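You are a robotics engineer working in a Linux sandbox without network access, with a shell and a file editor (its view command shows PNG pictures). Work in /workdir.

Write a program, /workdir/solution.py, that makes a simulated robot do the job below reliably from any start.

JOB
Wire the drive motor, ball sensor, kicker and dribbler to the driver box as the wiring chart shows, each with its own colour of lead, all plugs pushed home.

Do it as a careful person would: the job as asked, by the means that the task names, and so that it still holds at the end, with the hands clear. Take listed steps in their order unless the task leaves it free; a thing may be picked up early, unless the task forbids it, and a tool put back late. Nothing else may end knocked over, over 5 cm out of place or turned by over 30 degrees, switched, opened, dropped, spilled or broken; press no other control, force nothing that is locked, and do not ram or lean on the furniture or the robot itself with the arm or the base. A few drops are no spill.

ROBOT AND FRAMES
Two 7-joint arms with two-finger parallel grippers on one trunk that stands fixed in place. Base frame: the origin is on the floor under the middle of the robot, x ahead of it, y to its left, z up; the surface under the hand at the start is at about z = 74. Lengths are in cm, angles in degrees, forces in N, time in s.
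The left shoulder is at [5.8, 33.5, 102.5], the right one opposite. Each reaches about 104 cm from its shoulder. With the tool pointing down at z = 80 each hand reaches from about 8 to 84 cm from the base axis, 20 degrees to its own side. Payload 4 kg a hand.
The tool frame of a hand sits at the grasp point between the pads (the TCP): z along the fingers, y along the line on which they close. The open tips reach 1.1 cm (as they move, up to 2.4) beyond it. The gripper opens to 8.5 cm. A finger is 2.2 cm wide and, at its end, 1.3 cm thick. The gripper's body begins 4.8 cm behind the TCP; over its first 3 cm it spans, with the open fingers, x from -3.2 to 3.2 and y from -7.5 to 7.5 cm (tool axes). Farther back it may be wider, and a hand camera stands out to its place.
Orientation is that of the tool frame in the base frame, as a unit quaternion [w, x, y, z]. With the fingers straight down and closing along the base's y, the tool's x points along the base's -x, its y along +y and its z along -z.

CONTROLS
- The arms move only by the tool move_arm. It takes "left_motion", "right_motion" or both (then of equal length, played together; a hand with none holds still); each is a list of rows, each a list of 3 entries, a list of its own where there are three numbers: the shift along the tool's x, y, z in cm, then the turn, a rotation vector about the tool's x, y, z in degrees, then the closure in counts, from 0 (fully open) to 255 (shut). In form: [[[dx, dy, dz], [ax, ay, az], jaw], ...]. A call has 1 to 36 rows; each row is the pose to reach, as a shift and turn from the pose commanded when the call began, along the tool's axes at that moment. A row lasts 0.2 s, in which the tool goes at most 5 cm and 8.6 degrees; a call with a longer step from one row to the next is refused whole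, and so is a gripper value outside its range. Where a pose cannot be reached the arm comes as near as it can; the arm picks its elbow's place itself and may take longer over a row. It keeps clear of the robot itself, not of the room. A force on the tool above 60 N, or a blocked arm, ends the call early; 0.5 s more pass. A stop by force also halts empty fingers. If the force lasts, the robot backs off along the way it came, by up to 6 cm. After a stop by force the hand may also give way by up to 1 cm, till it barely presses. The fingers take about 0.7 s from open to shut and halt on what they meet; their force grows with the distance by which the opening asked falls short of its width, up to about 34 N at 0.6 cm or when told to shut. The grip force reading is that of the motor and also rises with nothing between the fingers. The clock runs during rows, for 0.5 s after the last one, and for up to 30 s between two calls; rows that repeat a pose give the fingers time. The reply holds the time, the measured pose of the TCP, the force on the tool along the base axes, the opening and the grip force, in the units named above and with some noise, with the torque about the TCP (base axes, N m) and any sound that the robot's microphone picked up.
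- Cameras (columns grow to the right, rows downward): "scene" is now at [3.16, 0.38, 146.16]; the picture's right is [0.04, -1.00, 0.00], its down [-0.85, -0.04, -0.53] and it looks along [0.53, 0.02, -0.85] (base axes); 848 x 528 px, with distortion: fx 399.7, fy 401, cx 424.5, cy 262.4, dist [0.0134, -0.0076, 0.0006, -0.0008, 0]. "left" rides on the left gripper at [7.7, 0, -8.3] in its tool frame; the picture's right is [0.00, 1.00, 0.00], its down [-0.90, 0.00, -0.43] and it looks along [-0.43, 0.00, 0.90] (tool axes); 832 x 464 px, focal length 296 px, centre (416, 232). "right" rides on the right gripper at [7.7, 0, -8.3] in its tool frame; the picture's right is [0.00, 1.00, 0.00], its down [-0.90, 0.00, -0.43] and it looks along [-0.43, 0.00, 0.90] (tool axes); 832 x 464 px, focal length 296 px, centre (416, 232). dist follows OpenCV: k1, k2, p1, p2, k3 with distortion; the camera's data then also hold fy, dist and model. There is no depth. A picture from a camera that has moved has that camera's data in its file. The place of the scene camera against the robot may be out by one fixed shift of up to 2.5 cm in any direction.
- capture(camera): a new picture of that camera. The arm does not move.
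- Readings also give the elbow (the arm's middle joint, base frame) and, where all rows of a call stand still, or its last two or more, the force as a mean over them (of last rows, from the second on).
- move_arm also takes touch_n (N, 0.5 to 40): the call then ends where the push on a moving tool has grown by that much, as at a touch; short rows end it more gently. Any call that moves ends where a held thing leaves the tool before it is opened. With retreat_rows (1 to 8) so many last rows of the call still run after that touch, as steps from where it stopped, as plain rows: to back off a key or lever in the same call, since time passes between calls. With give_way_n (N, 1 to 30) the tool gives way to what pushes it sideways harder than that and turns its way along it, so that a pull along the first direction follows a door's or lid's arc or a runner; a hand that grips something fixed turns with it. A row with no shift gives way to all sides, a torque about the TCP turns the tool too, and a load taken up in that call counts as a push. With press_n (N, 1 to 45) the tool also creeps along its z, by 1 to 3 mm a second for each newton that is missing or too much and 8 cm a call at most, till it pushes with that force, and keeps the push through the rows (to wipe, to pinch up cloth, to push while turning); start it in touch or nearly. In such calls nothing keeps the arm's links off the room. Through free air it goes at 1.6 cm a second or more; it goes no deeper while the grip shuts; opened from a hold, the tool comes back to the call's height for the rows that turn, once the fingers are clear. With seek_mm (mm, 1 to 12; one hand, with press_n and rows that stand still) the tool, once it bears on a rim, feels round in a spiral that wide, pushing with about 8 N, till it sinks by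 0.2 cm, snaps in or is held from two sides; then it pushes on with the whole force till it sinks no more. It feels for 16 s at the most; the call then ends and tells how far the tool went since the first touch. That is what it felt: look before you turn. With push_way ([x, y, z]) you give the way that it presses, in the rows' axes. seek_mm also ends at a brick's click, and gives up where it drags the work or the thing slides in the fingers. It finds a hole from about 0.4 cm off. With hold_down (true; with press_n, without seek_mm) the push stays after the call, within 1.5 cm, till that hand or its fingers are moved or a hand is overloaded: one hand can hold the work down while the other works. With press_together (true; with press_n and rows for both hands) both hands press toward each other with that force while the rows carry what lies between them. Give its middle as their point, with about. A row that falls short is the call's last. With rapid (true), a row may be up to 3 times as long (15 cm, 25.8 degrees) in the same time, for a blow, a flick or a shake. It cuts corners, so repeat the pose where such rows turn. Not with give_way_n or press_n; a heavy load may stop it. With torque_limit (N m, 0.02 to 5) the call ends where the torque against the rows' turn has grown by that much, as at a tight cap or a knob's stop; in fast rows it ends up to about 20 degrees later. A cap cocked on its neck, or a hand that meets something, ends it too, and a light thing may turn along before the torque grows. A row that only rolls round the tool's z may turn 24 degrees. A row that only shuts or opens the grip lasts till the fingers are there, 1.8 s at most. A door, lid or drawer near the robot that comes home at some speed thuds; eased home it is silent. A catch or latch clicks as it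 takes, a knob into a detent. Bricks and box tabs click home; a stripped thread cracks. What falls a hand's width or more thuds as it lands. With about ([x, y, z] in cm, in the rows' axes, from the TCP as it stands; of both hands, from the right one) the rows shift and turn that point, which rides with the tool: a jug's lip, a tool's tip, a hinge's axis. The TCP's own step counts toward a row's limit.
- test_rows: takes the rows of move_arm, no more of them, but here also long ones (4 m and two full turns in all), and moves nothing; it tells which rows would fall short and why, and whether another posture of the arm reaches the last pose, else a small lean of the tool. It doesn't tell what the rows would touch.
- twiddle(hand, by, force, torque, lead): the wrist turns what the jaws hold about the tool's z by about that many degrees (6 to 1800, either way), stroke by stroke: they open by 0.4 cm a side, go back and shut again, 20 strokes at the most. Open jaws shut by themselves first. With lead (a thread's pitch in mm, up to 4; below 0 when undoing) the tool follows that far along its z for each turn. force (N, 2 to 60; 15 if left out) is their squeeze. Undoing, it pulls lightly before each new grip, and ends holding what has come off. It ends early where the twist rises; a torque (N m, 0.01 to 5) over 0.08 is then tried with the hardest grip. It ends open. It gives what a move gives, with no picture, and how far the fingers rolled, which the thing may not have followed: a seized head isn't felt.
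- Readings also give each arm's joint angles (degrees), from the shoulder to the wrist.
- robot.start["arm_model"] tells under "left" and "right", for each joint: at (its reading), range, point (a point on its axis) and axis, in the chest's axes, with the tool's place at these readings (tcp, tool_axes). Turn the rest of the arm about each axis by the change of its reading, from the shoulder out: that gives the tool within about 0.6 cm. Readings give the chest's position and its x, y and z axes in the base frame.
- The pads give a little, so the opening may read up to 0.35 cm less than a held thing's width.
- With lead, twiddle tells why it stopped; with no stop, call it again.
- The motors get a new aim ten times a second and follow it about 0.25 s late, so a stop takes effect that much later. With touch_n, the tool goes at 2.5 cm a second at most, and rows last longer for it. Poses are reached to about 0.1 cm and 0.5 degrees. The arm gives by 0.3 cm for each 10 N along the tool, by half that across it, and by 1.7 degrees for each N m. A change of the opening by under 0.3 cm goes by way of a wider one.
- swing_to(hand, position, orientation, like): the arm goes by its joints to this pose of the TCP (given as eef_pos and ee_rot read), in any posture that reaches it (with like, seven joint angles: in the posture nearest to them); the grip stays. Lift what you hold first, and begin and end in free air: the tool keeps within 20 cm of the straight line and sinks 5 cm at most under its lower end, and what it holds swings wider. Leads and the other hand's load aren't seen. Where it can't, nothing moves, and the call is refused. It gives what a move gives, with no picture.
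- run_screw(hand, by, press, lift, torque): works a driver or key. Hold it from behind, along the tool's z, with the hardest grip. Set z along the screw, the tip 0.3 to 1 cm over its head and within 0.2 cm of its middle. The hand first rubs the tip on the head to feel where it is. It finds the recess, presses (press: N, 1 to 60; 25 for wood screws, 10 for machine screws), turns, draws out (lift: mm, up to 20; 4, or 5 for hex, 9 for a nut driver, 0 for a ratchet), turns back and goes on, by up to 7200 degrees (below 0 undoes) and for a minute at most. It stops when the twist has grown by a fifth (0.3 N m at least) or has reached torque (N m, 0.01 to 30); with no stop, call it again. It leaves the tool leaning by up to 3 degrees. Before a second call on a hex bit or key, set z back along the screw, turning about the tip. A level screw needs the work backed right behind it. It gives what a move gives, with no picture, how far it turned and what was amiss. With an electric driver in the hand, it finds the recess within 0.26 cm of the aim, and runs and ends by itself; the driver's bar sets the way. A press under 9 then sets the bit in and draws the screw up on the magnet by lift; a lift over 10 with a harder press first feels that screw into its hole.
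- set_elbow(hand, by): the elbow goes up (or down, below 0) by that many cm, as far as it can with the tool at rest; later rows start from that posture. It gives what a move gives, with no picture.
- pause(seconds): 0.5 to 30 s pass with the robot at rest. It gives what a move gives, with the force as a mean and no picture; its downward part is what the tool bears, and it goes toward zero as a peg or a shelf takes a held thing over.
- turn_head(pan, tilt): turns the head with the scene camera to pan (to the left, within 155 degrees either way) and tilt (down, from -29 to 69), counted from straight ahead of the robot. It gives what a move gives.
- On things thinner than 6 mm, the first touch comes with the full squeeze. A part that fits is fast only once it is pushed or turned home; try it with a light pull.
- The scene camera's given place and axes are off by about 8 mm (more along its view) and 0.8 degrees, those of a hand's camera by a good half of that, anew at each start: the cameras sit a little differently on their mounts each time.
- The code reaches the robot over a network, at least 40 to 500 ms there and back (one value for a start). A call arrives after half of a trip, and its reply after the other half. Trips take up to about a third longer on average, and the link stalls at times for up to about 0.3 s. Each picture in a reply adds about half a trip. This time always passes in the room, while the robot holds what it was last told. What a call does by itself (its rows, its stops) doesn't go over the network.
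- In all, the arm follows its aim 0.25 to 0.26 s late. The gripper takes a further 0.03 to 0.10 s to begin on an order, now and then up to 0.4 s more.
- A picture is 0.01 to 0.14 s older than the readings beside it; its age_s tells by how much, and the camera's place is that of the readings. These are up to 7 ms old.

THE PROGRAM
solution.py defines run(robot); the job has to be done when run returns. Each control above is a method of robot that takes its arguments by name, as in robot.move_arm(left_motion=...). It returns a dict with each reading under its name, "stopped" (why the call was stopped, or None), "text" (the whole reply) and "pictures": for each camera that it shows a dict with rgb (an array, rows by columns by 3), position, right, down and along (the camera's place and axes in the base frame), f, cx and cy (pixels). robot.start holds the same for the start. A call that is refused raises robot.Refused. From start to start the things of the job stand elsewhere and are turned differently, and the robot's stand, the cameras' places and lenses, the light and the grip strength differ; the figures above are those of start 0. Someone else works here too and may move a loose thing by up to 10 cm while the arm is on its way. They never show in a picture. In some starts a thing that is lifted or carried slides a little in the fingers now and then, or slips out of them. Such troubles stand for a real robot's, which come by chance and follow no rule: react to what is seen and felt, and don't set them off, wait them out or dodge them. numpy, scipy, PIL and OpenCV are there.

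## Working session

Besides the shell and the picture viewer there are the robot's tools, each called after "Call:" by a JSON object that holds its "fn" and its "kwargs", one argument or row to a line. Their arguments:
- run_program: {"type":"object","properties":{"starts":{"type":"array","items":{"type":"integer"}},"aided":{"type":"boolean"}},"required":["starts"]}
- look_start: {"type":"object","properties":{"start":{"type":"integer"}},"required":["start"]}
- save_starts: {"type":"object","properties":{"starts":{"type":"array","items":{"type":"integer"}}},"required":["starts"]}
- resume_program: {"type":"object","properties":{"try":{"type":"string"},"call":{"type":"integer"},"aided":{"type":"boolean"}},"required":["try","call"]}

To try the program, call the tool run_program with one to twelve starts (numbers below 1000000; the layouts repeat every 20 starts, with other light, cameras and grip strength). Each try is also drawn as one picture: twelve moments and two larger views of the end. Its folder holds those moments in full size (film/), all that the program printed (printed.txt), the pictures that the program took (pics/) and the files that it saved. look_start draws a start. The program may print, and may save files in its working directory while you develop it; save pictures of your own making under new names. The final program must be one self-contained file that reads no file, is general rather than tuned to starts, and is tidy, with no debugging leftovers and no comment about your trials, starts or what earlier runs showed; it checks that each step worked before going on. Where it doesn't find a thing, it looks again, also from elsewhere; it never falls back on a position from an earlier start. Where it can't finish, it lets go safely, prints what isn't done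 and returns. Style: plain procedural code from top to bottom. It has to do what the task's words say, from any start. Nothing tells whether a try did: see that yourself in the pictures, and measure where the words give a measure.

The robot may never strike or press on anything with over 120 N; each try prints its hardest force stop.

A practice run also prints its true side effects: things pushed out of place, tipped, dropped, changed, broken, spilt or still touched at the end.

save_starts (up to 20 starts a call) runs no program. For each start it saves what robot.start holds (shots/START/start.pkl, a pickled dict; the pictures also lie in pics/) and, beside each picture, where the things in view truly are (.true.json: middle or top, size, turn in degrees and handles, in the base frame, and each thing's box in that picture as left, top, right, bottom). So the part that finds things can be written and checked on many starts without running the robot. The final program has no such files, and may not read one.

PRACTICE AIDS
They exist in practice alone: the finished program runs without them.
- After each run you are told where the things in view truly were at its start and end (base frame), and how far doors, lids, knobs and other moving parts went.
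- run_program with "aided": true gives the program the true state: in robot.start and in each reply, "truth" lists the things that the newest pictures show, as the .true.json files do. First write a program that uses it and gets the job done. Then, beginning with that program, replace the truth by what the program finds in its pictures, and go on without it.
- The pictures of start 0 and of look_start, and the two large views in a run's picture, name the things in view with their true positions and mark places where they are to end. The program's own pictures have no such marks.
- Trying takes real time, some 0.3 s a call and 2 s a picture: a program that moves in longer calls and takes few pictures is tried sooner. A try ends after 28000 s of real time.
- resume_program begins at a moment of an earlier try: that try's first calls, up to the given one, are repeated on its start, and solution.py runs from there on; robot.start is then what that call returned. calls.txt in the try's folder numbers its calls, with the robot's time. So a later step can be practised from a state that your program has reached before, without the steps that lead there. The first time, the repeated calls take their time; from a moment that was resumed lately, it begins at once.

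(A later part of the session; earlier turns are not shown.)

```bash
cd /workdir; sed -n 1,620p solution.py
```

```text
"""Wire the test rig's four devices to its driver box as the wiring chart shows.

Lengths are in cm, angles in degrees. Once the rig is found, places are given in its frame: the
origin lies on the table under the middle of the row of sockets, x points into the sockets, y to
the left and z up. A plug's frame sits in the middle of its body, with x towards its pin.
"""
from collections import Counter
from functools import lru_cache
from itertools import permutations, product
from types import SimpleNamespace

import cv2
import numpy as np
from scipy import ndimage
from scipy.optimize import least_squares
from scipy.spatial import ConvexHull, KDTree
from scipy.spatial.transform import Rotation

X, Y, Z = np.eye(3)

# The robot.
TABLE_Z = 74.0
SHOULDER = np.array([5.8, 33.5, 102.5])
UPPER_ARM, FOREARM, WRIST_TO_TCP = 42.1, 31.5, 31.0
JOINT_LIMITS = np.array([175, 126, 175, 145, 175, 117, 175])
ELBOW_OUT = 55.0                  # how far the elbow is kept swung outwards from the top
CAMERA_IN_TOOL = np.array([7.9, 0.0, -9.3])
TIP = 2.37                        # how far the nearly shut fingers reach beyond the TCP
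GIVE = 0.045                      # how far the hand gives for each newton
FINGER_ROW = 255                  # the fingers show only below this row of a hand's picture
FULL_GAP = 8.53
PARK = (40, 50, 110)
FLIPPING_PLACES = ((38, 32, 110), (34, 44, 110), (42, 24, 112), PARK)

# The table's edges, the rig, and the blocks (lowest x, least and greatest |y|, top) it fills.
TABLE_FRONT, TABLE_SIDE = -32.0, 59.0
SOCKETS = np.array([[0.0, y, 4.25] for y in (30.0, 17.0, 5.4, 1.8, -1.8, -5.4, -17.0, -30.0)])
DEVICES, PORTS = (0, 1, 6, 7), (2, 3, 4, 5)
SOCKET_RADIUS = 0.75
RIG_BLOCKS = ((-0.7, 0, 35.8, 1.05), (0.0, 0, 34.5, 7.0), (1.4, 12, 34.5, 10.5),
              (2.2, 12, 34.5, 13.0), (4.4, 0, 12, 9.0), (8.0, 0, 45, 27.0))

# The leads: hue, least saturation and length of the pin for each colour.
HUE = {'red': 2.0, 'yellow': 46.0, 'blue': 221.0, 'green': 135.0}
LEAST_SATURATION = {'red': 0.33, 'yellow': 0.35, 'blue': 0.33, 'green': 0.25}
PIN = {'red': 1.0, 'yellow': 1.4, 'blue': 1.0, 'green': 1.0}
PLUG_HALF = np.array([1.4, 0.7, 0.7])
PLUG_WIDTH = 2 * PLUG_HALF[1]
PLUG_ROUNDING = 0.33
RELIEF_END = -2.4
CABLE_RADIUS = 0.19
CLEARLY_SEEN = 0.5                # the share of a plug's outline that has to show
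LEAD_LENGTH = 47.5                # from the middle of one plug to that of the other
LINKS = 20                        # of the chain that stands for a lead when its moves are foreseen
CABLE_FRICTION, PLUG_FRICTION = 0.0007, 0.013       # against the cable's bending stiffness

# The handling.
EASY_REACH = (26.0, 66.0)         # from a shoulder to what its hand takes from the table
LOOP_MARGIN = 3.5                 # how far loose plugs are kept from where a lead will hang
HOVER = 9.0                       # how far over a grip the hand takes its last look
CABLE_GAP, RELEASE_GAP = 1.6, 2.4
CARRY_HEIGHT, DRAG_HEIGHT = 8.5, 2.0
TUG = 5.5                         # the most that a lead is pulled with; more could unplug it
HOME_WITHIN = 0.16
MOST_STEPS = 40
STANDOFF = 0.6                    # between pin and socket before the push
NOSE_UP = {'red': 0.0, 'yellow': 2.5, 'blue': 0.0, 'green': 0.0}    # a thin pin dips when pushed


class Unfinished(Exception):
    """The job cannot be carried on."""


# ---------------------------------------------------------------- geometry

def turned(order, angles):
    return Rotation.from_euler(order, angles, degrees=True).as_matrix()


def unit(vector):
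    return vector / np.linalg.norm(vector)


def wrapped(angle):
    return (angle + 180.0) % 360.0 - 180.0


def heading(yaw):
    return np.array([np.cos(np.radians(yaw)), np.sin(np.radians(yaw)), 0.0])


def yaw_of(direction):
    return float(np.degrees(np.arctan2(direction[1], direction[0])))


def run_lengths(path):
    return np.r_[0, np.cumsum(np.linalg.norm(np.diff(path, axis=0), axis=1))]


def excess(values):
    return np.maximum(values, 0)


def off_table(places):
    """How far these places lie beyond the table's edge; below zero on the table."""
    return np.maximum(TABLE_FRONT - places[..., 0], np.abs(places[..., 1]) - TABLE_SIDE)


def tool_axes(angles):
    """Fingers down, the camera behind them as seen along yaw; lean tips the fingers forward."""
    yaw, lean, roll = angles
    return turned('ZXY', [yaw, roll, 180.0 - lean])


def tool_angles(axes):
    yaw, roll, pitch = Rotation.from_matrix(axes @ turned('Y', 180)).as_euler('ZXY', degrees=True)
    return np.array([yaw, -pitch, roll])


def ball(radius, count=60):
    height = np.linspace(-1, 1, count)
    angle = np.arange(count) * np.pi * (3 - np.sqrt(5))
    width = np.sqrt(1 - height ** 2)
    return radius * np.c_[height, width * np.cos(angle), width * np.sin(angle)]


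def ring(x, radius, count=16):
    angle = np.arange(count) * 2 * np.pi / count
    return np.c_[np.full(count, x), radius * np.cos(angle), radius * np.sin(angle)]


@lru_cache
def plug_parts(colour):
    """Points on the convex parts of a plug: body, strain relief, start of the cable and pin."""
    corners = np.array(list(product((-1, 1), repeat=3))) * (PLUG_HALF - PLUG_ROUNDING)
    return ((corners[:, None] + ball(PLUG_ROUNDING, 120)).reshape(-1, 3),
            np.r_[ring(-PLUG_HALF[0], 0.42), ring(RELIEF_END, 0.28)],
            np.r_[ring(RELIEF_END, CABLE_RADIUS), ring(RELIEF_END - 1, CABLE_RADIUS)],
            np.r_[ring(PLUG_HALF[0], 0.28), ring(PLUG_HALF[0] + PIN[colour], 0.2)])


def new_plug(colour, centre, axes):
    return SimpleNamespace(colour=colour, centre=centre, axes=axes, quality=0.0)


def home(socket):
    """The middle of a plug that is pushed home in this socket."""
    return SOCKETS[socket] - PLUG_HALF[0] * X


def on_plug(plug, points):
    return plug.centre + points @ plug.axes.T


# ---------------------------------------------------------------- moving

def new_hand(name, side, start):
    return SimpleNamespace(name=name, side=side, jaw=0, yaw=0.0, parked=False,
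                           flipped=start[f'{name}_joint angles'][5] < 0, origin=TABLE_Z * Z,
                           frame=np.eye(3), mount=np.zeros(6), camera_offset=np.zeros(3))


def to_rig(hand, point):
    return (np.asarray(point, float) - hand.origin) @ hand.frame


def to_base(hand, point):
    return hand.origin + hand.frame @ point


def reading(job, hand, name):
    return job.now[f'{hand.name}_{name}']


def tool_pose(job, hand):
    w, x, y, z = reading(job, hand, 'ee_rot')
    axes = Rotation.from_quat([x, y, z, w]).as_matrix()
    return to_rig(hand, reading(job, hand, 'eef_pos')), hand.frame.T @ axes


def current_angles(job, hand):
    angles = tool_angles(tool_pose(job, hand)[1])
    angles[0] = hand.yaw + wrapped(angles[0] - hand.yaw)
    return angles


def felt(job, hand):
    return job.now.get(f'{hand.name}_mean force', reading(job, hand, 'force')) @ hand.frame


def send_rows(job, hand, rows, **options):
    """Play these rows; False if they are not played out, or a feeling move ends under strain."""
    try:
        job.now = job.robot.move_arm(**{f'{hand.name}_motion': rows}, **options)
    except job.robot.Refused as reason:
        print(f'a move of the {hand.name} hand was refused: {reason}')
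        return False
    strained = 'touch_n' in options and np.linalg.norm(felt(job, hand)) > TUG
    return not (job.now['stopped'] or strained)


def move(job, hand, stops, step=3.0, turn=7.0, settle=0, **options):
    """Go straight from stop to stop, each a place and its angles; False if cut short."""
    place, angles = tool_pose(job, hand)[0], current_angles(job, hand)
    path = []
    for goal, goal_angles in stops:
        shift, change = np.asarray(goal) - place, np.asarray(goal_angles) - angles
        count = int(np.ceil(max(np.linalg.norm(shift) / step, np.linalg.norm(change) / turn, 1)))
        path += [(place + shift * k / count, angles + change * k / count)
                 for k in range(1, count + 1)]
        place, angles = path[-1]
    path += path[-1:] * settle
    while path:
        start, axes = tool_pose(job, hand)
        start_yaw, rows = current_angles(job, hand)[0], []
        while path and len(rows) < 36 and abs(path[0][1][0] - start_yaw) < 150:
            place, angles = path.pop(0)
            rotation = Rotation.from_matrix(axes.T @ tool_axes(angles)).as_rotvec(degrees=True)
            rows.append([((place - start) @ axes).tolist(), rotation.tolist(), hand.jaw])
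        hand.yaw = (start_yaw + angles[0]) / 2
        if not send_rows(job, hand, rows, **options):
            return False
        if np.linalg.norm(tool_pose(job, hand)[0] - place) > 1.5:
            return False
    return True


def shift_by(job, hand, shift, **options):
    goal = tool_pose(job, hand)[0] + shift
    return move(job, hand, [(goal, current_angles(job, hand))], **options)


def line_up(job, hand, place, angles, **options):
    """Go to a pose and take out most of what is left of the error; False if cut short."""
    goal, goal_angles = place, angles
    for _ in range(3):
        if not move(job, hand, [(goal, goal_angles)], step=1.0, settle=1, **options):
            return False
        now, now_angles = tool_pose(job, hand)[0], current_angles(job, hand)
        if np.linalg.norm(now - place) < 0.1 and np.abs(now_angles - angles).max() < 0.6:
            break
        goal, goal_angles = (now + place) / 2, (now_angles + angles) / 2
    return True


def jaw_for(gap):
    return int(round(255 * (1 - gap / FULL_GAP)))


def set_gap(job, hand, gap):
    hand.jaw = jaw_for(gap)
    send_rows(job, hand, [[[0, 0, 0], [0, 0, 0], hand.jaw]] * 3)
    return reading(job, hand, 'finger_gap')


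def elbow_circle(hand, place, axes):
    """From the shoulder, mirrored to the left arm: the wrist, and the elbow by its swing."""
    wrist = to_base(hand, place - WRIST_TO_TCP * axes[:, 2]) * [1, hand.side, 1] - SHOULDER
    reach, line = np.linalg.norm(wrist), unit(wrist)
    along = min((reach ** 2 + UPPER_ARM ** 2 - FOREARM ** 2) / (2 * reach), UPPER_ARM - 0.01)
    top = unit(Z - line * line[2]) * np.sqrt(UPPER_ARM ** 2 - along ** 2)
    return wrist, along * line, np.array([top, np.cross(top, line)])


def posture(hand, place, angles, flipped):
    """The joint angles that give this pose with the elbow out and the wrist flipped or not."""
    wrist, middle, spokes = elbow_circle(hand, place, tool_axes(angles))
    elbow = middle + heading(ELBOW_OUT)[:2] @ spokes
    upper, fore = unit(elbow), unit(wrist - elbow)
    hinge = unit(np.cross(upper, fore))
    mirror = np.diag([1, hand.side, 1])
    tool = mirror @ hand.frame @ tool_axes(angles) @ mirror @ turned('Z', 180)
    frames = [np.c_[np.cross(hinge, upper), hinge, upper],
              np.c_[np.cross(hinge, fore), hinge, fore].T @ tool]
    first, last = Rotation.from_matrix(frames).as_euler('ZYZ', degrees=True)
    if flipped:
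        last = wrapped(last * [1, -1, 1] + [180, 0, 180])
    return np.r_[first * [-1, 1, 1], np.degrees(np.arccos(upper @ fore)), last]


def joint_room(hand, poses, flipped):
    """The least distance of any joint from its end along these poses."""
    joints = np.unwrap([posture(hand, *pose, flipped) for pose in poses], period=360, axis=0)
    return min((JOINT_LIMITS - np.abs(joints)).min(), joints[:, 3].min() - 27)


def ease_elbow(job, hand):
    _, middle, spokes = elbow_circle(hand, *tool_pose(job, hand))
    elbow = reading(job, hand, 'elbow') * np.array([1, hand.side, 1]) - SHOULDER - middle
    swing = yaw_of(spokes @ elbow)
    if swing > 3 and abs(swing - ELBOW_OUT) > 14:
        by = (heading(ELBOW_OUT)[:2] @ spokes - elbow)[2]
        try:
            job.now = job.robot.set_elbow(hand=hand.name, by=float(by))
        except job.robot.Refused:
            print(f'the {hand.name} elbow stays where it is')


def travel(job, hand, place, angles, **options):
    """A long straight move, made in stages so that the elbow stays out."""
    start, start_angles = tool_pose(job, hand)[0], current_angles(job, hand)
    shift, change = np.asarray(place) - start, np.asarray(angles) - start_angles
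    count = int(np.ceil(max(np.linalg.norm(shift) / 24, np.linalg.norm(change) / 100, 0.1)))
    for stage in np.arange(1, count + 1) / count:
        stop = start + stage * shift, start_angles + stage * change
        if not move(job, hand, [stop], **options):
            return False
        ease_elbow(job, hand)
    return True


def rise(job, hand, height):
    """Bring the hand straight up, and out from over the rig."""
    place, angles = tool_pose(job, hand)[0], current_angles(job, hand)
    if place[2] < height - 1:
        above = np.array([place[0], place[1], height])
        upright = (angles[0], 0, 0)
        move(job, hand, [(above, angles), ([min(above[0], -8), above[1], height], upright)])


def set_wrist(job, hand, flipped, places):
    """Swing the arm, out at its side, into the posture with the wrist flipped or not."""
    for place in places:
        place = to_rig(hand, np.array(place) * [1, hand.side, 1])
        travel(job, hand, place, (0, 0, 0), step=4.0)
        for state in dict.fromkeys((hand.flipped, flipped)):
            try:
                job.now = job.robot.swing_to(
                    hand=hand.name, position=to_base(hand, place).tolist(),
                    orientation=[0.0, 0.0, 1.0, 0.0],
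                    like=posture(hand, place, (0, 0, 0), state).tolist())
            except job.robot.Refused:
                continue
        hand.yaw, hand.flipped = 0.0, reading(job, hand, 'joint angles')[5] < 0
        if hand.flipped == flipped:
            return


def park(job, hand):
    if not hand.parked:
        rise(job, hand, 24)
        hand.jaw = 0
        set_wrist(job, hand, hand.flipped, [PARK])
        hand.parked = True


def take_over(job, hand, flipped=None):
    """Make this hand the working one, with the other out of the way."""
    for other in job.hands:
        if other is not hand:
            park(job, other)
    if flipped is not None and flipped != hand.flipped:
        rise(job, hand, 24)
        set_wrist(job, hand, flipped, FLIPPING_PLACES)
    hand.parked = False


# ---------------------------------------------------------------- pictures

def look(job, hand):
    view = make_view(hand, job.robot.capture(camera=hand.name)['pictures'][hand.name])
    tcp, axes = tool_pose(job, hand)
    view.from_tcp, view.tool_axes = view.picture['position'] - to_base(hand, tcp), hand.frame @ axes
    return view


def make_view(hand, picture):
    rgb = picture['rgb'].astype(np.float32)
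    pixels = rgb[::4, ::4].reshape(-1, 3)
    level = pixels.mean(1)
    grey = (level > np.median(level)) & (np.ptp(pixels, axis=1) < 0.3 * level)
    cast = np.median(pixels[grey] / level[grey, None], axis=0) if grey.sum() > 100 else np.ones(3)
    rgb /= cast
    view = SimpleNamespace(picture=picture, cast=cast, grey=rgb.mean(2), f=picture['f'],
                           middle=np.array([picture['cx'], picture['cy']]) - 0.5)
    view.place, view.axes = camera_pose(hand, picture)
    hue = cv2.cvtColor(rgb, cv2.COLOR_RGB2HSV)[..., 0]
    saturation = np.ptp(rgb, axis=2) / (rgb.max(2) + 10)
    crest = 0.75 * ndimage.maximum_filter(saturation, 7)                # blur pales a thin cable
    view.masks = {colour: (np.abs(wrapped(hue - HUE[colour])) < 18)
                  & (saturation > np.clip(crest, least / 2, least))
                  for colour, least in LEAST_SATURATION.items()}
    wood_hue = np.where(rig_side(view), 45.3 - 10 * saturation, 36)     # the rig's board is brown
    view.masks['yellow'] &= hue > wood_hue
    view.leads = np.any(list(view.masks.values()), axis=0)
    view.dark = (view.grey < 0.45 * np.percentile(view.grey, 75)) & ~view.leads
    return view


def camera_pose(hand, picture):
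    """Place and axes of a hand's camera, put right by what is known of its mount."""
    axes = np.array([picture['right'], picture['down'], picture['along']], float).T
    place = picture['position'] - hand.camera_offset + axes @ hand.mount[:3]
    return to_rig(hand, place), hand.frame.T @ axes @ turned('XYZ', hand.mount[3:])


def rig_side(view):
    """The pixels that look past the front edge of the rig's board."""
    rows, columns = np.indices(view.grey.shape) - view.middle[::-1, None, None]
    right, down, along = [view.place[2], 0, -1.5 - view.place[0]] @ view.axes
    return right * columns + down * rows + along * view.f > 0


def project(view, points):
    local = (points - view.place) @ view.axes
    return view.middle + view.f * local[..., :2] / np.maximum(local[..., 2:], 0.1)


def in_picture(view, pixels, margin=0):
    limit = np.array(view.grey.shape[::-1]) - 1 - margin
    return np.all((pixels >= margin) & (pixels <= limit), axis=-1)


def sample(image, pixels):
    return ndimage.map_coordinates(image, [pixels[..., 1], pixels[..., 0]], float, order=1)


def tint_at(view, colour, pixels):
    """How strongly this colour shows at these pixels."""
    weights = np.cos(np.radians(HUE[colour] - np.array([0, 120, 240]))) / view.cast
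    return sum(weight * sample(view.picture['rgb'][..., channel], pixels)
               for channel, weight in enumerate(weights))


def plane_points(middle, across, down, half_width, half_height, pitch):
    u = np.arange(-round(half_width / pitch), round(half_width / pitch) + 1) * pitch
    v = np.arange(-round(half_height / pitch), round(half_height / pitch) + 1) * pitch
    return middle + u[None, :, None] * across + v[:, None, None] * down


# ---------------------------------------------------------------- finding the rig

def find_socket(view, guess, across, reach):
    """The pixel of the middle of the socket's dark disc near this place, or None."""
    grid = plane_points(guess, across, Z, reach + 1.1, reach + 1.1, 0.05)
    radius = np.linalg.norm(plane_points(np.zeros(3), X, Y, 1.1, 1.1, 0.05), axis=2)
    disc = np.where(radius > SOCKET_RADIUS, 1.0, 0.3 * (np.abs(radius - 0.3) < 0.08))
    patch = sample(view.grey, project(view, grid))
    match = cv2.matchTemplate(patch.astype(np.float32), disc.astype(np.float32),
                              cv2.TM_CCOEFF_NORMED)
    _, likeness, _, (column, row) = cv2.minMaxLoc(match)
    middle = grid[row + len(disc) // 2, column + len(disc) // 2]
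    if likeness < 0.75 or not in_picture(view, project(view, middle), 15):
        return None
    spokes = ring(0, 1, 48)[:, 1:]
    terms = np.c_[spokes, np.ones(len(spokes))]
    rays = (spokes @ [across, Z])[:, None] * np.linspace(0.5, 1.0, 26)[:, None]
    for _ in range(3):
        shade = sample(view.grey, project(view, middle + rays))
        dark, light = np.median(shade[:, :4]), np.median(shade[:, -3:])
        if light - dark < 8:
            return None
        rim = 1.01 - 0.02 * np.clip((shade - dark) / (light - dark), 0, 1).sum(1)
        circle = np.linalg.lstsq(terms, rim, rcond=None)[0]
        middle = middle + circle[:2] @ [across, Z]
    is_round = np.std(rim - terms @ circle) < 0.04 and abs(circle[2] - SOCKET_RADIUS) < 0.1
    return project(view, middle) if is_round else None


def find_sockets(view, reach, origin=np.zeros(3), yaw=0.0):
    """Each socket that shows within reach of its expected place, with its pixel."""
    pixels = [find_socket(view, origin + turned('Z', yaw) @ socket, heading(yaw + 90), reach)
              for socket in SOCKETS]
    return [(socket, pixel) for socket, pixel in zip(SOCKETS, pixels) if pixel is not None]


def find_rig(view):
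    """Origin and yaw, in the view's frame, at which the row of sockets shows, or None."""
    shade = np.log(view.grey + 10)
    spots = np.clip(ndimage.gaussian_filter(shade, 6) - ndimage.gaussian_filter(shade, 2), 0, 0.25)
    places = plane_points(np.array([58.0, 0, SOCKETS[0, 2]]), Y, X, 25, 18, 0.3)
    guesses = []
    for yaw in np.arange(-25, 25.1, 0.6):
        score = sum(sample(spots, project(view, places + offset))
                    for offset in SOCKETS[:, 1:2] * heading(yaw + 90))
        for _ in range(2):
            row, column = np.unravel_index(score.argmax(), score.shape)
            guesses.append((score[row, column], yaw, places[row, column] * [1, 1, 0]))
            score[max(row - 4, 0):row + 5, max(column - 4, 0):column + 5] = 0
    for _, yaw, origin in sorted(guesses, key=lambda guess: -guess[0])[:20]:
        view.sockets = find_sockets(view, 1.4, origin, yaw)
        if len(view.sockets) >= 6:
            return origin, yaw
    return None


def fit_mount(hand, views):
    """Fit the camera's mount and the rig's frame to the sockets seen; gives the miss in pixels."""
    def misses(values):
        hand.mount, hand.origin, hand.frame = values[:6], values[6:9], turned('Z', values[9])
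        for view in views:
            view.place, view.axes = camera_pose(hand, view.picture)
        return np.concatenate([project(view, socket) - pixel
                               for view in views for socket, pixel in view.sockets]
                              + [0.2 * values[:6], [0.3 * (values[8] - TABLE_Z)]])

    start = np.r_[hand.mount, hand.origin, yaw_of(hand.frame[:, 0])]
    fitted = least_squares(misses, start, loss='soft_l1', f_scale=0.3).x
    return float(np.median(np.abs(misses(fitted))))


def calibrate(job, hand):
    """Find the rig, and show its sockets to a hand's camera from several sides; gives the views."""
    mirror = np.array([1, hand.side, 1])
    for far_place, far_lean in (([37, 6, 28], 28), ([32, 12, 32], 24), ([41, -2, 26], 32)):
        take_over(job, hand, flipped=True)
        rise(job, hand, 24)
        hand.origin, hand.frame, hand.mount = TABLE_Z * Z, np.eye(3), np.zeros(6)
        travel(job, hand, far_place * mirror, (0, far_lean, 0), settle=1)
        views = [look(job, hand)]
        found = find_rig(views[0])
        if not found:
            continue
        hand.origin, hand.frame = to_base(hand, found[0]), turned('Z', found[1])
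        if fit_mount(hand, views) > 0.5:
            continue
        for place, yaw, lean in (([-14, 12, 22], -18, 18), ([-9, 20, 14], 15, 18),
                                 ([-9, 14, 16], 0, 0), ([-10, 8, 12], -38, 18),
                                 ([-10, 8, 12], 38, 18), ([-9, 2, 11], 0, 33)):
            travel(job, hand, place * mirror, (yaw * hand.side, lean, 0), settle=1)
            views.append(look(job, hand))
            views[-1].sockets = find_sockets(views[-1], 1.2)
            fit_mount(hand, views)
        for view in views:
            view.sockets = find_sockets(view, 0.3)
        if min(len(view.sockets) for view in views) >= 3:
            terms = np.vstack([np.c_[np.eye(3), view.tool_axes] for view in views])
            seen = np.concatenate([view.from_tcp for view in views])
            hand.camera_offset = np.linalg.lstsq(terms, seen, rcond=None)[0][:3]
            miss = fit_mount(hand, views)
            print(f'{hand.name} camera set on the sockets to {miss:.2f} px')
            if miss < 0.25:
                return views
    raise Unfinished(f'the {hand.name} camera does not show the sockets well enough')


# ---------------------------------------------------------------- reading the chart

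def inked_span(ink, axis):
    profile = ndimage.uniform_filter1d(ink.max(axis), 3)
    return np.flatnonzero(profile > 0.45 * profile.max())


def lettering(ink, last_letter=False):
    """A line of print cut out tightly and brought to one size, ready to be compared."""
    ink = np.clip(ink - np.percentile(ink, 30), 0, None)
    columns = inked_span(ink, 0)
    if len(columns) < 3:
        return np.zeros(64 * 16)
    if last_letter:
        columns = columns[np.diff(columns).argmax() + 1:]
    cut = ink[:, columns[0]:columns[-1] + 1]
    rows = inked_span(cut, 1)
    cut = cut[rows[0]:rows[-1] + 1]
    cut = ndimage.gaussian_filter(cv2.resize(cut, (64, 16), interpolation=cv2.INTER_AREA), 0.8)
    cut = cut.ravel() - cut.mean()
    return cut / (np.linalg.norm(cut) + 1e-9)


def socket_label(views, socket):
    """What is printed over a socket, from the view that shows it largest."""
    half_width, height, half_height = (1.0, 1.7, 0.8) if socket in PORTS else (4.0, 1.5, 0.6)
    grid = plane_points(SOCKETS[socket] + height * Z, -Y, -Z, half_width, half_height, 0.04)

    def size(view):
        corners = project(view, grid[[0, 0, -1, -1], [0, -1, -1, 0]])
        clear = in_picture(view, corners).all() and corners[:, 1].max() < FINGER_ROW + 10
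        return clear * cv2.contourArea(corners.astype(np.float32))

    view = max(views, key=size)
    return lettering(-sample(view.grey, project(view, grid)))


def chart_field(view, fields, pixel, port):
    """The white print in the chart's dark field at this pixel, or None."""
    number = fields[int(pixel[1]), int(pixel[0])] if in_picture(view, pixel) else 0
    if not number:
        return None
    hull = cv2.convexHull(np.argwhere(fields == number)[:, ::-1].astype(np.int32))[:, 0]
    slant = hull @ np.array([[1, -1, -1, 1], [2, 2, -2, -2]])       # the picture is upside down
    corners = hull[slant.argmax(0)].astype(np.float32)
    area = cv2.contourArea(corners)
    if area < 300 or area < 0.85 * cv2.contourArea(hull) or hull[:, 1].max() > FINGER_ROW + 25:
        return None
    warp = cv2.getPerspectiveTransform(corners, np.float32([[0, 0], [240, 0], [240, 64], [0, 64]]))
    return lettering(cv2.warpPerspective(view.grey, warp, (240, 64))[8:-8, 7:-7], port)


def chart_rows(view):
    """For each colour of line on the chart, the print at its left and at its right end."""
    rows = {}
    for colour in HUE:
        blobs, _ = ndimage.label(view.masks[colour])
        for number, box in enumerate(ndimage.find_objects(blobs), 1):
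            if box[1].stop - box[1].start < 40 or colour in rows:
                continue
            pixels = np.argwhere(blobs == number)[:, ::-1].astype(float)
            middle = pixels.mean(0)
            along = np.linalg.svd(pixels - middle, full_matrices=False)[2][0]
            along *= np.sign(along[0])
            run = (pixels - middle) @ along
            paper = np.percentile(sample(view.grey, pixels + [0, 0.12 * np.ptp(run)]), 80)
            fields, _ = ndimage.label(ndimage.binary_opening(ndimage.binary_fill_holes(
                (view.grey < 0.5 * paper) & ~view.leads), np.ones((5, 5))))
            name = chart_field(view, fields, middle + along * (run.max() + 6), False)
            port = chart_field(view, fields, middle + along * (run.min() - 6), True)
            if name is not None and port is not None:
                rows[colour] = name, port
    return rows


def best_match(likeness):
    """Which label each print is, or None unless one way to pair them is clearly the best."""
    orders = np.array(list(permutations(range(len(likeness)))))
    scores = likeness[np.arange(len(likeness)), orders].sum(1)
    second, best = np.sort(scores)[-2:]
    return orders[scores.argmax()] if best - second > 0.3 and best > 0.5 * len(likeness) else None


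def read_chart(job, views):
```

```bash
cd /workdir; for s in 125 126 120; do echo $s; ls runs/027_start$s/pics/*.png | tail -12 | xargs -n1 basename | tr '\n' ' '; echo; done
```

```text
125
427_left.png 432_left.png 444_left.png 453_left.png 456_left.png 458_left.png 460_left.png 465_left.png 487_left.png 490_left.png 492_left.png 495_left.png 
126
499_right.png 510_left.png 524_left.png 534_left.png 538_left.png 540_left.png 542_left.png 545_left.png 570_left.png 573_left.png 575_left.png 577_left.png 
120
480_right.png 485_right.png 495_right.png 505_right.png 508_right.png 510_right.png 512_right.png 517_right.png 540_right.png 543_right.png 545_right.png 547_right.png 
```

```bash
cd /workdir; sed -n 620,1200p solution.py
```

```text
def read_chart(job, views):
    """The sockets of each colour's lead, left one first, by the words on chart and boxes."""
    labels = np.array([socket_label(views, socket) for socket in range(len(SOCKETS))])
    prints = {colour: [] for colour in HUE}
    for hand in sorted(job.hands, key=lambda hand: hand.parked):
        take_over(job, hand)
        rise(job, hand, 26)
        for place, lean in (([-3, 0, 28], 52), ([-1, -2, 31], 46), ([-4, 3, 25], 58)):
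            travel(job, hand, np.array(place) * [1, hand.side, 1], (0, lean, 0), settle=1)
            for colour, row in chart_rows(look(job, hand)).items():
                prints[colour].append(row)
            if not all(prints.values()):
                continue
            likeness = np.array([np.mean(rows, axis=0) for rows in prints.values()]) @ labels.T
            devices, ports = best_match(likeness[:, 0, DEVICES]), best_match(likeness[:, 1, PORTS])
            if devices is not None and ports is not None:
                break
        travel(job, hand, [-16, 0, 28], (0, 10, 0))
        if all(prints.values()) and devices is not None and ports is not None:
            return {colour: sorted((DEVICES[device], PORTS[port]))
                    for colour, device, port in zip(prints, devices, ports)}
    raise Unfinished('the wiring chart could not be read')


# ---------------------------------------------------------------- measuring a plug

def outside(hull, pixels):
    return (pixels @ hull.equations[:, :2].T + hull.equations[:, 2]).max(1)


def outline(view, plug):
    """Points of the plug, in its frame, that make up its coloured outline, with their normals."""
    parts = plug_parts(plug.colour)
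    hulls = [ConvexHull(project(view, on_plug(plug, part))) for part in parts]
    points, normals = [], []
    for part, hull, count in zip(parts, hulls, (56, 24)):
        corners = np.r_[hull.vertices, hull.vertices[0]]
        sides = np.diff(hull.points[corners], axis=0)
        run = run_lengths(hull.points[corners])
        along = np.linspace(0, run[-1], count, endpoint=False)
        rim = np.array([np.interp(along, run, values) for values in part[corners].T]).T
        side = sides[np.searchsorted(run, along, 'right') - 1]
        pixels = project(view, on_plug(plug, rim))
        free = np.all([outside(other, pixels) > 1 for other in hulls if other is not hull], axis=0)
        points.append(rim[free])
        normals.append((side[:, ::-1] * [1, -1] / np.linalg.norm(side, axis=1)[:, None])[free])
    return np.vstack(points), np.vstack(normals)


def find_edges(view, colour, pixels, normals, reach):
    """Where the colour ends along each normal, and whether it does so within reach."""
    steps = np.arange(-reach - 1.5, reach + 1.6, 0.5)
    inside = sample(view.masks[colour], pixels[:, None] + steps[:, None] * normals[:, None])
    best = (np.cumsum(inside - 0.5, axis=1) - 0.1 * np.abs(steps)).argmax(1)
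    edges = pixels + steps[best, None] * normals
    steps_across = np.arange(-2.0, 2.6, 0.5)
    tint = tint_at(view, colour, edges[:, None] + steps_across[:, None] * normals[:, None])
    inner, outer = tint[:, :2].mean(1), tint[:, -1]
    share = np.clip((tint - outer[:, None]) / np.maximum(inner - outer, 1)[:, None], 0, 1)
    edges += (0.5 * share.sum(1) - 1.95)[:, None] * normals
    covered = sample(view.leads & ~view.masks[colour], edges + 2.5 * normals) > 0.5
    return edges, (best > 1) & (best < len(steps) - 3) & ~covered & in_picture(view, edges, 3)


def fit_plug(views, guess, doubt, reaches):
    """Move a plug from a guess till its outline lies on its colour's edges in all views.

    doubt is how far the guess may be out, along and about the plug's axes; reaches are the
    lengths within which edges are sought, round by round.
    """
    def placed(values):
        return new_plug(guess.colour, on_plug(guess, values[:3]),
                        guess.axes @ turned('XYZ', values[3:6]))

    def misses(values):
        plug = placed(values)
        return np.concatenate([((project(view, on_plug(plug, points)) - edges) * normals).sum(1)
                               for view, points, normals, edges in seen]) + values[6]

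    def costs(values):
        return np.r_[weights * misses(values), values / np.r_[doubt, 0.4]]

    values = np.zeros(7)
    for reach in reaches:
        plug, seen, count = placed(values), [], 0
        for view in views:
            points, normals = outline(view, plug)
            scale = view.f / np.linalg.norm(plug.centre - view.place)
            pixels = project(view, on_plug(plug, points))
            edges, found = find_edges(view, plug.colour, pixels, normals, reach * scale)
            seen.append((view, points[found], normals[found], edges[found]))
            count += np.sum(found | (sample(~view.dark, pixels - 2 * normals) > 0.5))
        for _ in range(2):
            weights = 0.7 / np.hypot(1, misses(values) / max(0.3 * reach * scale, 0.7))
            values = least_squares(costs, values, method='lm', max_nfev=30).x
    plug = placed(values)
    plug.quality = (np.abs(misses(values)) < max(0.07 * scale, 0.7)).sum() / max(count, 40)
    return plug


def seated(views, colour, socket):
    """The plug that stands in this socket, fully or not, or None."""
    plug = fit_plug(views, new_plug(colour, home(socket), np.eye(3)),
                    (0.6, 0.05, 0.03, 12, 1.5, 1.5), (0.9, 0.4, 0.2, 0.12))
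    off_line = np.linalg.norm((plug.centre - SOCKETS[socket])[1:])
    return plug if plug.quality > 0.4 and off_line < 0.25 and plug.centre[0] > -2.7 else None


def stands_out(plug):
    return -PLUG_HALF[0] - plug.centre[0]


# ---------------------------------------------------------------- mapping the leads

def mark_leads(view):
    """For each colour, the pixels along its middle and how deep every pixel lies inside it."""
    view.spines, view.depths = {}, {}
    for colour, mask in view.masks.items():
        blobs, _ = ndimage.label(mask, np.ones((3, 3)))
        mask = mask & (np.bincount(blobs.ravel()) > 10)[blobs]
        inner, outer = (cv2.distanceTransform(side.astype(np.uint8), cv2.DIST_L2, 0)
                        for side in (mask, ~mask))
        depth = ndimage.gaussian_filter(np.where(mask, inner, 1 - np.minimum(outer, 50)), 0.8)
        bend = ndimage.laplace(depth)
        near = mask & (bend < -0.3)
        steps = -np.array(np.gradient(depth))[::-1, near].T / bend[near, None]
        view.spines[colour] = (np.argwhere(near)[:, ::-1] + steps)[np.abs(steps).max(1) < 0.6]
        view.depths[colour] = np.where(view.leads | view.dark, np.maximum(depth, 0.3), depth)
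    return view


def depth_inside(view, colour, points):
    """How far inside this colour the points show; next to nothing where they are hidden."""
    distance = (points - view.place) @ view.axes[:, 2]
    return sample(view.depths[colour], project(view, points)) * distance / view.f


def balls_at(view, colour, pixels, heights):
    """Centre and radius of what shows at these pixels, were it at these heights."""
    rays = (np.c_[(pixels - view.middle) / view.f, np.ones(len(pixels))] @ view.axes.T)[:, None]
    drops = view.place[2] - heights[..., None]
    centres = view.place + rays * drops / np.maximum(-rays[..., 2:], 0.2)
    return np.dstack([centres, depth_inside(view, colour, centres)])


def lead_balls(views, colour, plugs):
    """For each view, balls strung along a lead, each at the height that suits the others best.

    What shows within the outline of these plugs is left out.
    """
    heights = np.r_[CABLE_RADIUS, np.arange(0.3, 9.0, 0.08)]
    strings = []
    for view in views:
        pixels = view.spines[colour]
        for plug, part in product(plugs, plug_parts(colour)[:2]):
            pixels = pixels[outside(ConvexHull(project(view, on_plug(plug, part))), pixels) > 1]
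        balls = balls_at(view, colour, pixels, heights)
        centres, radii = balls[..., :3], balls[..., 3]
        misses = sum(np.clip(radii + 0.1 - depth_inside(other, colour, centres), 0, 0.8)
                     for other in views if other is not view)
        balls = balls[np.arange(len(balls)), (misses + 0.012 * heights).argmin(1)]
        strings.append(balls[balls[:, 0] < 0.3])
    return strings


def within(plug, points, half):
    return np.all(np.abs((points[..., :3] - plug.centre) @ plug.axes) < half, axis=-1)


def likeliest_plug(views, colour, centres, known):
    """The plug, at one of these centres and pointing any way, that the views bear out best."""
    solid = [(x, y, 0) for x in (-1, -0.5, 0, 0.5, 1) for y in (-0.35, 0.35)]
    solid += [(x, 0, 0) for x in (-1.7, -2.0, -2.3, -2.6, -3.0)]
    around = [(x, side * y, 0) for side in (-1, 1) for x, y in
              ((-2.1, 0.8), (-1, 1.1), (0, 1.1), (1, 1.1), (1.8, 0.4), (2.1, 0.05))]
    turns = turned('Z', np.arange(0, 360, 15)[:, None])
    points = centres[:, None, None] + np.array(solid + around) @ turns.transpose(0, 2, 1)
    filled = np.clip([depth_inside(view, colour, points) / 0.15 for view in views], -1, 1)
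    for plug in known:
        filled[:, within(plug, points, (2.2, 0.8, 2.0))] = -1
    scores = (filled[..., :len(solid)].mean((0, 3)) - 0.6 * filled[..., len(solid):].min(0).mean(2))
    place, turn = np.unravel_index(scores.argmax(), scores.shape)
    return fit_plug(views, new_plug(colour, centres[place], turns[turn]),
                    (0.5, 0.5, 0.4, 10, 10, 12), (0.6, 0.35, 0.2, 0.15))


def loose_plugs(views, colour, known):
    """The plugs of a lead, sought where it is thick, other than those known already."""
    balls = np.vstack(lead_balls(views, colour, known))
    steps = 0.5 * np.array(list(product((-1, 0, 1), (-1, 0, 1), [0])))
    centres = (balls[balls[:, 3] > 0.45, None, :3] + steps).reshape(-1, 3)
    centres[:, 2] = np.maximum(centres[:, 2], PLUG_HALF[2])
    centres = np.unique(np.round(centres / 0.35), axis=0) * 0.35
    plugs = list(known)
    while len(plugs) < 2:
        for plug in plugs:
            centres = centres[~within(plug, centres, (2.5, 1.1, 1.3))]
        if not len(centres):
            break
        plugs.append(likeliest_plug(views, colour, centres, plugs))
    return plugs[len(known):]


def plug_balls(plug):
    corner = PLUG_HALF - PLUG_ROUNDING
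    centres = list(product(np.linspace(-corner[0], corner[0], 6), *np.outer(corner[1:], (-1, 1))))
    centres += [(x, 0, 0) for x in (-2.0, -1.6, 1.6, PLUG_HALF[0] + PIN[plug.colour] - 0.3)]
    return np.c_[on_plug(plug, np.array(centres)), np.full(len(centres), PLUG_ROUNDING)]


def cable_balls(views, colour, plugs):
    """Balls along a cable. One that no second view bears out takes the height of one nearby."""
    strings = lead_balls(views, colour, [plug for plug in plugs if plug.quality > CLEARLY_SEEN])
    trees = [KDTree(string[:, :3]) for string in strings]
    agreed = [sum(tree.query(string[:, :3])[0] < 0.3 for tree in trees) > 1 for string in strings]
    balls = [np.vstack([string[sure] for string, sure in zip(strings, agreed)])]
    for view, string, sure in zip(views, strings, agreed):
        pixels = project(view, string[~sure, :3])
        nearest = KDTree(project(view, balls[0][:, :3])).query(pixels, distance_upper_bound=15)[1]
        heights = np.r_[balls[0][:, 2], CABLE_RADIUS][nearest, None]
        balls.append(balls_at(view, colour, pixels, heights)[:, 0])
    balls = np.vstack(balls)
    balls[balls[:, 3] < 0.4, 3] = CABLE_RADIUS
    balls[balls[:, 2] < 0.45, 2] = CABLE_RADIUS
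    return balls[balls[:, 0] < 0.3]


def cable_path(plug, balls):
    """Points along the cable, a good centimetre apart, from a plug's middle onwards."""
    path, way = [plug.centre, on_plug(plug, RELIEF_END * X)], -plug.axes[:, 0]
    while len(balls) and run_lengths(path)[-1] < LEAD_LENGTH - 4:
        offsets = balls[:, :3] - path[-1]
        distance = np.linalg.norm(offsets, axis=1) + 1e-9
        cost = distance + 5 * (1 - offsets @ way / distance) + 9 * (distance < 1)
        if cost.min() > 3.6:
            break
        close = np.linalg.norm(offsets - offsets[cost.argmin()], axis=1) < 0.5
        way = unit(offsets[close].mean(0))
        path.append(balls[close, :3].mean(0))


def trace_lead(plugs, balls):
    """A lead from end to end: points on it, how far along each lies, and an even chain of links.

    What hangs over the table's edge is thought of as lying straight on beyond it.
    """
    first, *others = sorted(plugs, key=lambda plug: -plug.quality)
    path = cable_path(first, balls)
    at_edge = np.flatnonzero(off_table(path[2:]) > -1.2)
    if others and others[0].quality > 0.4:
        back = cable_path(others[0], balls)
    elif others and not len(at_edge):
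        back = others[0].centre[None]
    else:
        path = path[:3 + min(at_edge, default=len(path))]
        outwards = max((-X, Y, -Y), key=lambda way: off_table(path[-1] + 9 * way))
        back = path[-1:] + outwards * (LEAD_LENGTH - run_lengths(path)[-1])
    near, far = run_lengths(path), LEAD_LENGTH - run_lengths(back)
    middle = np.clip(LEAD_LENGTH / 2, far[-1], near[-1])
    points = np.r_[path[near <= middle], back[far > middle + 0.3][::-1]]
    lengths = np.r_[near[near <= middle], far[far > middle + 0.3][::-1]]
    even = np.linspace(0, LEAD_LENGTH, LINKS + 1)
    chain = np.array([np.interp(even, lengths, values) for values in points.T]).T
    return SimpleNamespace(points=points, lengths=lengths, chain=chain * [1, 1, 0])


def map_table(views, wiring):
    """The plug in each socket, the loose plugs and the cables, as these views show them."""
    scene = SimpleNamespace(views=views, seats={}, loose=[], cables={}, leads={})
    for colour, sockets in wiring.items():
        seats = {socket: plug for socket in sockets if (plug := seated(views, colour, socket))}
        loose = loose_plugs(views, colour, seats.values())
        plugs = [*seats.values(), *loose]
        scene.seats.update(seats)
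        scene.loose += loose
        scene.cables[colour] = cable_balls(views, colour, plugs)
        if plugs:
            scene.leads[colour] = trace_lead(plugs, scene.cables[colour])
    return scene


def all_plugs(scene):
    return [*scene.seats.values(), *scene.loose]


def obstacles(scene, but_plug=None, but_cable=None):
    """The balls of all leads, but for one plug and for the cable of a colour along some points."""
    balls = [plug_balls(plug) for plug in all_plugs(scene)
             if plug is not but_plug and plug.quality > CLEARLY_SEEN]
    for colour, cable in scene.cables.items():
        if but_cable and colour == but_cable[0] and len(cable):
            cable = cable[distance_to_path(cable, but_cable[1]) > 0.6]
        balls.append(cable)
    return np.vstack(balls)


def other_leads(scene, colour):
    """The balls of all leads but that of this colour."""
    return np.vstack([cable for other, cable in scene.cables.items() if other != colour]
                     + [plug_balls(plug) for plug in all_plugs(scene) if plug.colour != colour])


def lies_on(views, upper, lower):
    """Whether one lead lies across another, so that it cuts that one's picture in pieces."""
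    votes = 0
    for view in views:
        pieces, _ = ndimage.label(view.masks[lower], np.ones((3, 3)))
        lead = view.masks[lower] & (np.bincount(pieces.ravel()) > 10)[pieces]
        bridges = (cv2.dilate(view.masks[upper].astype(np.uint8), None)
                   & cv2.dilate(lead.astype(np.uint8), None, iterations=7))
        joined, _ = ndimage.label(lead | bridges, np.ones((3, 3)))
        votes += len(np.unique(joined[lead])) < len(np.unique(pieces[lead]))
    return votes > len(views) / 2


def runs_under(scene, plug):
    """Whether another lead hangs over this plug or over the first stretch of its cable."""
    path = cable_path(plug, scene.cables[plug.colour])[:15]
    path = np.linspace(path[:-1], path[1:], 5).reshape(-1, 3)
    balls = other_leads(scene, plug.colour)
    distance, nearest = KDTree(path[:, :2]).query(balls[:, :2])
    return np.sum((distance < 0.5) & (balls[:, 2] > path[nearest, 2] + 1.0)) > 4


def distance_to_path(points, path):
    """How far these points lie from a path, as seen from above."""
    fine = np.linspace(path[:-1], path[1:], 5).reshape(-1, 3) if len(path) > 1 else path
    return KDTree(fine[:, :2]).query(points[:, :2])[0]


# ---------------------------------------------------------------- choosing a grip

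def hand_shape(gap):
    """Fingers and body, each by its half sizes along x and y at heights over the finger tips."""
    pad = gap / 2
    return (np.array([[0, 1.1, pad + 1.3], [3.6, 1.1, pad + 1.3], [4.3, 1.35, pad + 2.7],
                      [5.1, 1.35, pad + 3.3], [9.3, 1.35, 6.6], [10.3, 1.35, 6.4]]),
            np.array([[4.5, 1.95, pad + 1.6], [7.1, 1.95, 2.6], [7.2, 3.2, 3.8], [10.2, 3.2, 3.8],
                      [10.3, 3.8, 4.3], [26, 4.5, 4.5]]))


@lru_cache
def hand_points(gap):
    edges = np.vstack([np.linspace(part[:-1], part[1:], 6).reshape(-1, 3)
                       for part in hand_shape(gap)])
    quarter = np.c_[edges[:, 1:], TIP - edges[:, 0]]
    return np.vstack([quarter * [x, y, 1] for x, y in product((-1, 1), (-1, 0, 1))]
                     + [CAMERA_IN_TOOL + ball(3.2)])


def rig_clearance(place, axes, gap):
    x, y, z = (place + hand_points(gap) @ axes.T).T
    return min(np.max([front - x, least - np.abs(y), np.abs(y) - most, z - top], axis=0).min()
               for front, least, most, top in RIG_BLOCKS)


def lead_clearance(balls, place, axes, gap):
    """How far the fingers stay from these balls as they come down along the tool and shut."""
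    x, y, z = ((balls[:, :3] - place) @ axes).T
    heights, half_x, half_y = hand_shape(gap)[0].T
    apart = np.max([np.abs(x) - np.interp(TIP - z, heights, half_x),
                    np.abs(y) - np.interp(TIP - z, heights, half_y), z - TIP], axis=0)
    return (apart - balls[:, 3]).min(initial=9.0)


def new_grip(balls, place, angles, gap, cost):
    """A pose for the open fingers with its cost, or None if the rig or a lead is in the way."""
    axes = tool_axes(angles)
    room = lead_clearance(balls, place, axes, gap)
    if room < 0.02 or min(rig_clearance(place - back * axes[:, 2], axes, gap)
                          for back in (0, HOVER / 2, HOVER)) < 0.15:
        return None
    return SimpleNamespace(place=place, angles=angles, gap=gap, room=room,
                           cost=cost + 4 * max(0.4 - room, 0))


def fits_at_socket(hold):
    place, angles = pose_for(hold, home(0))
    return angles[1] < 35 and rig_clearance(place, tool_axes(angles), RELEASE_GAP) > 0.1


def plug_grips(scene, plug):
    """The free ways to take a plug by its sides."""
    tail = on_plug(plug, np.outer((-1.5, -3.2), X))
    balls = obstacles(scene, plug, (plug.colour, tail))
    balls = balls[np.linalg.norm(balls[:, :2] - plug.centre[:2], axis=1) < 9]
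    pitch = np.degrees(np.arcsin(plug.axes[2, 0]))
    grips = []
    for lean, ahead, depth, gap in product((10, 4, 20), (0.2, 0.6, 1.0, -0.2), (1.9, 2.25),
                                           (3.0, 2.4, 2.0)):
        angles = np.array([yaw_of(plug.axes[:, 0]), lean + pitch, 0])
        axes = tool_axes(angles)
        place = plug.centre - axes @ [-ahead, 0, depth]
        lack = max(0.12 - (place + hand_points(gap) @ axes.T)[:, 2].min(), 0)
        cost = (0.03 * abs(lean - 10) + 0.8 * abs(ahead - 0.2) + 1.5 * (depth - 1.9)
                + 0.4 * (3.0 - gap))
        grip = new_grip(balls, place - lack * axes[:, 2], angles, gap, cost)
        if grip and fits_at_socket(hold_of(plug, grip.place, axes)):
            grips.append(changed(grip, end_angles=np.array([0, lean, 0])))
    return grips


def cable_grips(scene, colour):
    """The free ways to take a lead by its cable, each with the link of its chain that it holds."""
    path, lengths = scene.leads[colour].points, scene.leads[colour].lengths
    grips = []
    for index in range(2, len(path) - 2):
        point, way = path[index], path[index - 1] - path[index + 1]
        if off_table(point) > -1 or np.linalg.norm(way) > 5:
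            continue
        stretch = path[max(index - 2, 1):min(index + 3, len(path) - 1)]
        balls = obstacles(scene, None, (colour, stretch))
        for turn, lean in product((0, 180), (0, 12, -12)):
            angles = np.array([wrapped(yaw_of(way) + turn), lean, 0])
            tips = np.r_[point[:2], max(point[2] - 0.9, 0) + 1.1 * np.sin(np.radians(abs(lean)))]
            grip = new_grip(balls, tips - TIP * tool_axes(angles)[:, 2], angles, CABLE_GAP,
                            0.03 * abs(lean) + 0.3 * point[2] + 0.5 * excess(off_table(point) + 4))
            if grip:
                grips.append(changed(grip, point=point, end_angles=None,
                                     link=int(LINKS * lengths[index] / LEAD_LENGTH)))
    return grips


def reachable(hand, flipped, grip, margin):
    """The grip, turned the way round in which the arm can also go on to its end, or None."""
    yaw = grip.angles[0]
    for start_yaw in (yaw, yaw - 360 * np.sign(yaw))[:1 + (abs(yaw) > 150)]:
        start = np.r_[start_yaw, grip.angles[1:]]
        end = start + [grip.turn, 0, 0] if grip.end_angles is None else grip.end_angles
        poses = [(grip.place + HOVER * Z, share * start) for share in (0, 0.5, 1)]
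        poses += zip(np.linspace(grip.place, grip.end, 5), np.linspace(start, end, 5))
        poses += [(grip.end + 7 * Z, end)]
        if all(joint_room(hand, poses[:count], flipped) > margin for count in (1, 4, None)):
            return changed(grip, angles=start)
    return None


def changed(thing, **changes):
    return SimpleNamespace(**{**vars(thing), **changes})


def best_grip(hand, flipped, grips, margin=3):
    """The least troublesome of these grips that the arm can take and carry to its end, or None."""
    hopeless = set()
    for grip in sorted(grips, key=lambda grip: grip.cost):
        if (*grip.angles, *grip.end) not in hopeless:
            found = reachable(hand, flipped, grip, margin)
            if found:
                return found
            hopeless.add((*grip.angles, *grip.end))
    return None


def clear_of_rig(grip):
    """Whether the hand stays clear of the rig on the way from a grip to its end."""
    return all(rig_clearance(grip.place + share * (grip.end - grip.place),
                             tool_axes(grip.angles + [share * grip.turn, 0, 0]), grip.gap) > 0.3
               for share in (0.5, 1))


def bound_for(grips, centre):
    """These grips on a plug, each to end where the plug has this centre."""
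    return [changed(grip, end=centre + [-0.2, 0, 2]) for grip in grips]


# ---------------------------------------------------------------- foreseeing how a lead moves

def inside_loops(job, colours, places, margin):
    """How far these places lie within the V that each of these leads makes once plugged in."""
    depths = [np.zeros(places.shape[:-1])]
    for colour in colours:
        left, right = SOCKETS[job.wiring[colour], 1]
        along = places[..., 0] + np.sqrt(LEAD_LENGTH ** 2 - (left - right) ** 2) / 2 - 0.6
        aside = np.abs(places[..., 1] - (left + right) / 2)
        depths.append(margin + np.min([along, (left - right) / 2 - aside,
                                       0.7 * (2.5 + along - aside)], axis=0))
    return np.max(depths, axis=0)


def out_of_reach(hand, places, margin=0.0):
    """By how much these places are too near or too far for a hand to work there with ease."""
    shoulder = to_rig(hand, SHOULDER * [1, hand.side, 1])
    distance = np.linalg.norm((places - shoulder)[..., :2], axis=-1)
    return excess(np.maximum(EASY_REACH[0] - distance, distance - EASY_REACH[1]) + margin)


def out_of_the_way(job, sockets, places):
    """By how much no one hand can bring a plug from these places to each of these sockets."""
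    return np.mean([np.min([out_of_reach(hand, places, 4.0)
                            + 5 * out_of_reach(hand, SOCKETS[socket] - 15 * X)
                            for hand in job.hands], axis=0) for socket in sockets], axis=0)


def hemmed_in(plug):
    """Whether a plug lies so near to the rig that the hand has no room there."""
    axes = tool_axes((yaw_of(plug.axes[:, 0]), 10, 0))
    return rig_clearance(plug.centre - 2.25 * axes[:, 2], axes, 2.0) < 0.3


def crowding(balls, places, wanted):
    distance = KDTree(balls[::4, :2]).query(places[..., :2], distance_upper_bound=wanted)[0]
    return excess(wanted - distance)


def slide(chain, link, shifts, turns, loose):
    """How a lead lies after each step, as the fingers shift and turn one link of its chain.

    The chain is springy, and rubs on the table mostly with its plugs; of those, one that is not
    loose stays put. Each row of shifts and turns is a step, each column another move.
    """
    friction = np.full(LINKS + 1, CABLE_FRICTION)
    friction[:2] = (PLUG_FRICTION, CABLE_FRICTION) if loose[0] else 1.0
    friction[-2:] = (CABLE_FRICTION, PLUG_FRICTION) if loose[1] else 1.0
    points = chain @ [1, 1j, 0]
    levers = np.abs(np.diff(points)) * np.tri(LINKS + 1, LINKS, -1)
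    levers -= levers[link:link + 2].mean(0)
    joints = np.diff(np.eye(LINKS), axis=0)
    springs, held = joints.T @ joints * LINKS / LEAD_LENGTH, 50 * np.eye(LINKS)[link]
    start = np.unwrap(np.angle(np.diff(points)))
    angles, change, states = np.tile(start, (shifts.shape[1], 1)), 0, [points]
    for grip, turn in zip(points[link:link + 2].mean() + shifts @ [1, 1j, 0], np.radians(turns)):
        before, angles = angles, angles + 0.7 * change
        for _ in range(3):
            ways = np.exp(1j * angles)
            slips = grip[:, None] + ways @ levers.T - states[-1]
            rub = friction / np.maximum(np.abs(slips), 0.05)
            stiffness = ((levers.T * rub[:, None]) @ levers * (ways[..., None] / ways[:, None]).real
                         + springs + np.diag(held + 0.02))
            torques = (((rub * slips) @ levers / ways).imag + (angles - 0.8 * start) @ springs
                       + held * (angles - start - turn[:, None]))
            angles = angles - np.linalg.solve(stiffness, torques[..., None])[..., 0].clip(-0.3, 0.3)
        change = angles - before
        states.append(grip[:, None] + np.exp(1j * angles) @ levers.T)
    return np.real(np.array(states[1:])[..., None] * [1, -1j, 0])


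def bending(chains):
    """The angle at each joint of these chains."""
    links = np.diff(chains @ [1, 1j, 0])
    return np.angle(links[..., 1:] * links[..., :-1].conj())


def self_crossings(chains):
    points = chains @ [1, 1j, 0]
    offsets = points[..., None, :] - points[..., :-1, None]
    sides = (offsets * np.diff(points)[..., None].conj()).imag
    straddles = sides[..., 1:] * sides[..., :-1] < -1e-6
    return (straddles & straddles.swapaxes(-1, -2)).sum((-1, -2)) / 2


def awkwardness(job, scene, colour, chains, earlier, sockets):
    """How hard it will be to bring the first end of each of these chains to these sockets.

    It is to lie clear of the rig, the table's edge, all leads and where the earlier ones hang.
    """
    balls, places = other_leads(scene, colour), chains[..., 0, :]
    own = np.linalg.norm(chains[..., 4:, :] - places[..., None, :], axis=-1).min(-1)
    return (0.3 * crowding(balls, places, 5.0) + 0.7 * crowding(balls, places, 3.0)
            + 0.5 * crowding(balls, chains[..., :LINKS // 2, :], 5.0).mean(-1)
            + 1.5 * excess(5 - own) + 2 * self_crossings(chains)
            + 0.6 * excess(places[..., 0] + 7.5)
            + 0.4 * excess(off_table(places) + 6) + 1.5 * excess(off_table(places) + 4.5)
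            + 0.2 * inside_loops(job, earlier, places, 2 * LOOP_MARGIN)
            + 0.5 * inside_loops(job, earlier, places, LOOP_MARGIN + 1)
            + 0.4 * out_of_the_way(job, sockets, places))


def loose_ends(scene, colour):
    """For each end of a lead's chain, whether it is loose."""
    return [all(np.linalg.norm((plug.centre - end)[:2]) > 0.01 for plug in scene.seats.values())
            for end in scene.leads[colour].chain[[0, -1]]]


def hangs_over_edge(scene, colour):
    return off_table(scene.leads[colour].chain[[0, -1]]).max() > -2


def plan_pulls(job, scene, colour, link, earlier):
    """The pulls on this link that best lay a lead's plugs in the open: shift, turn and cost.
```

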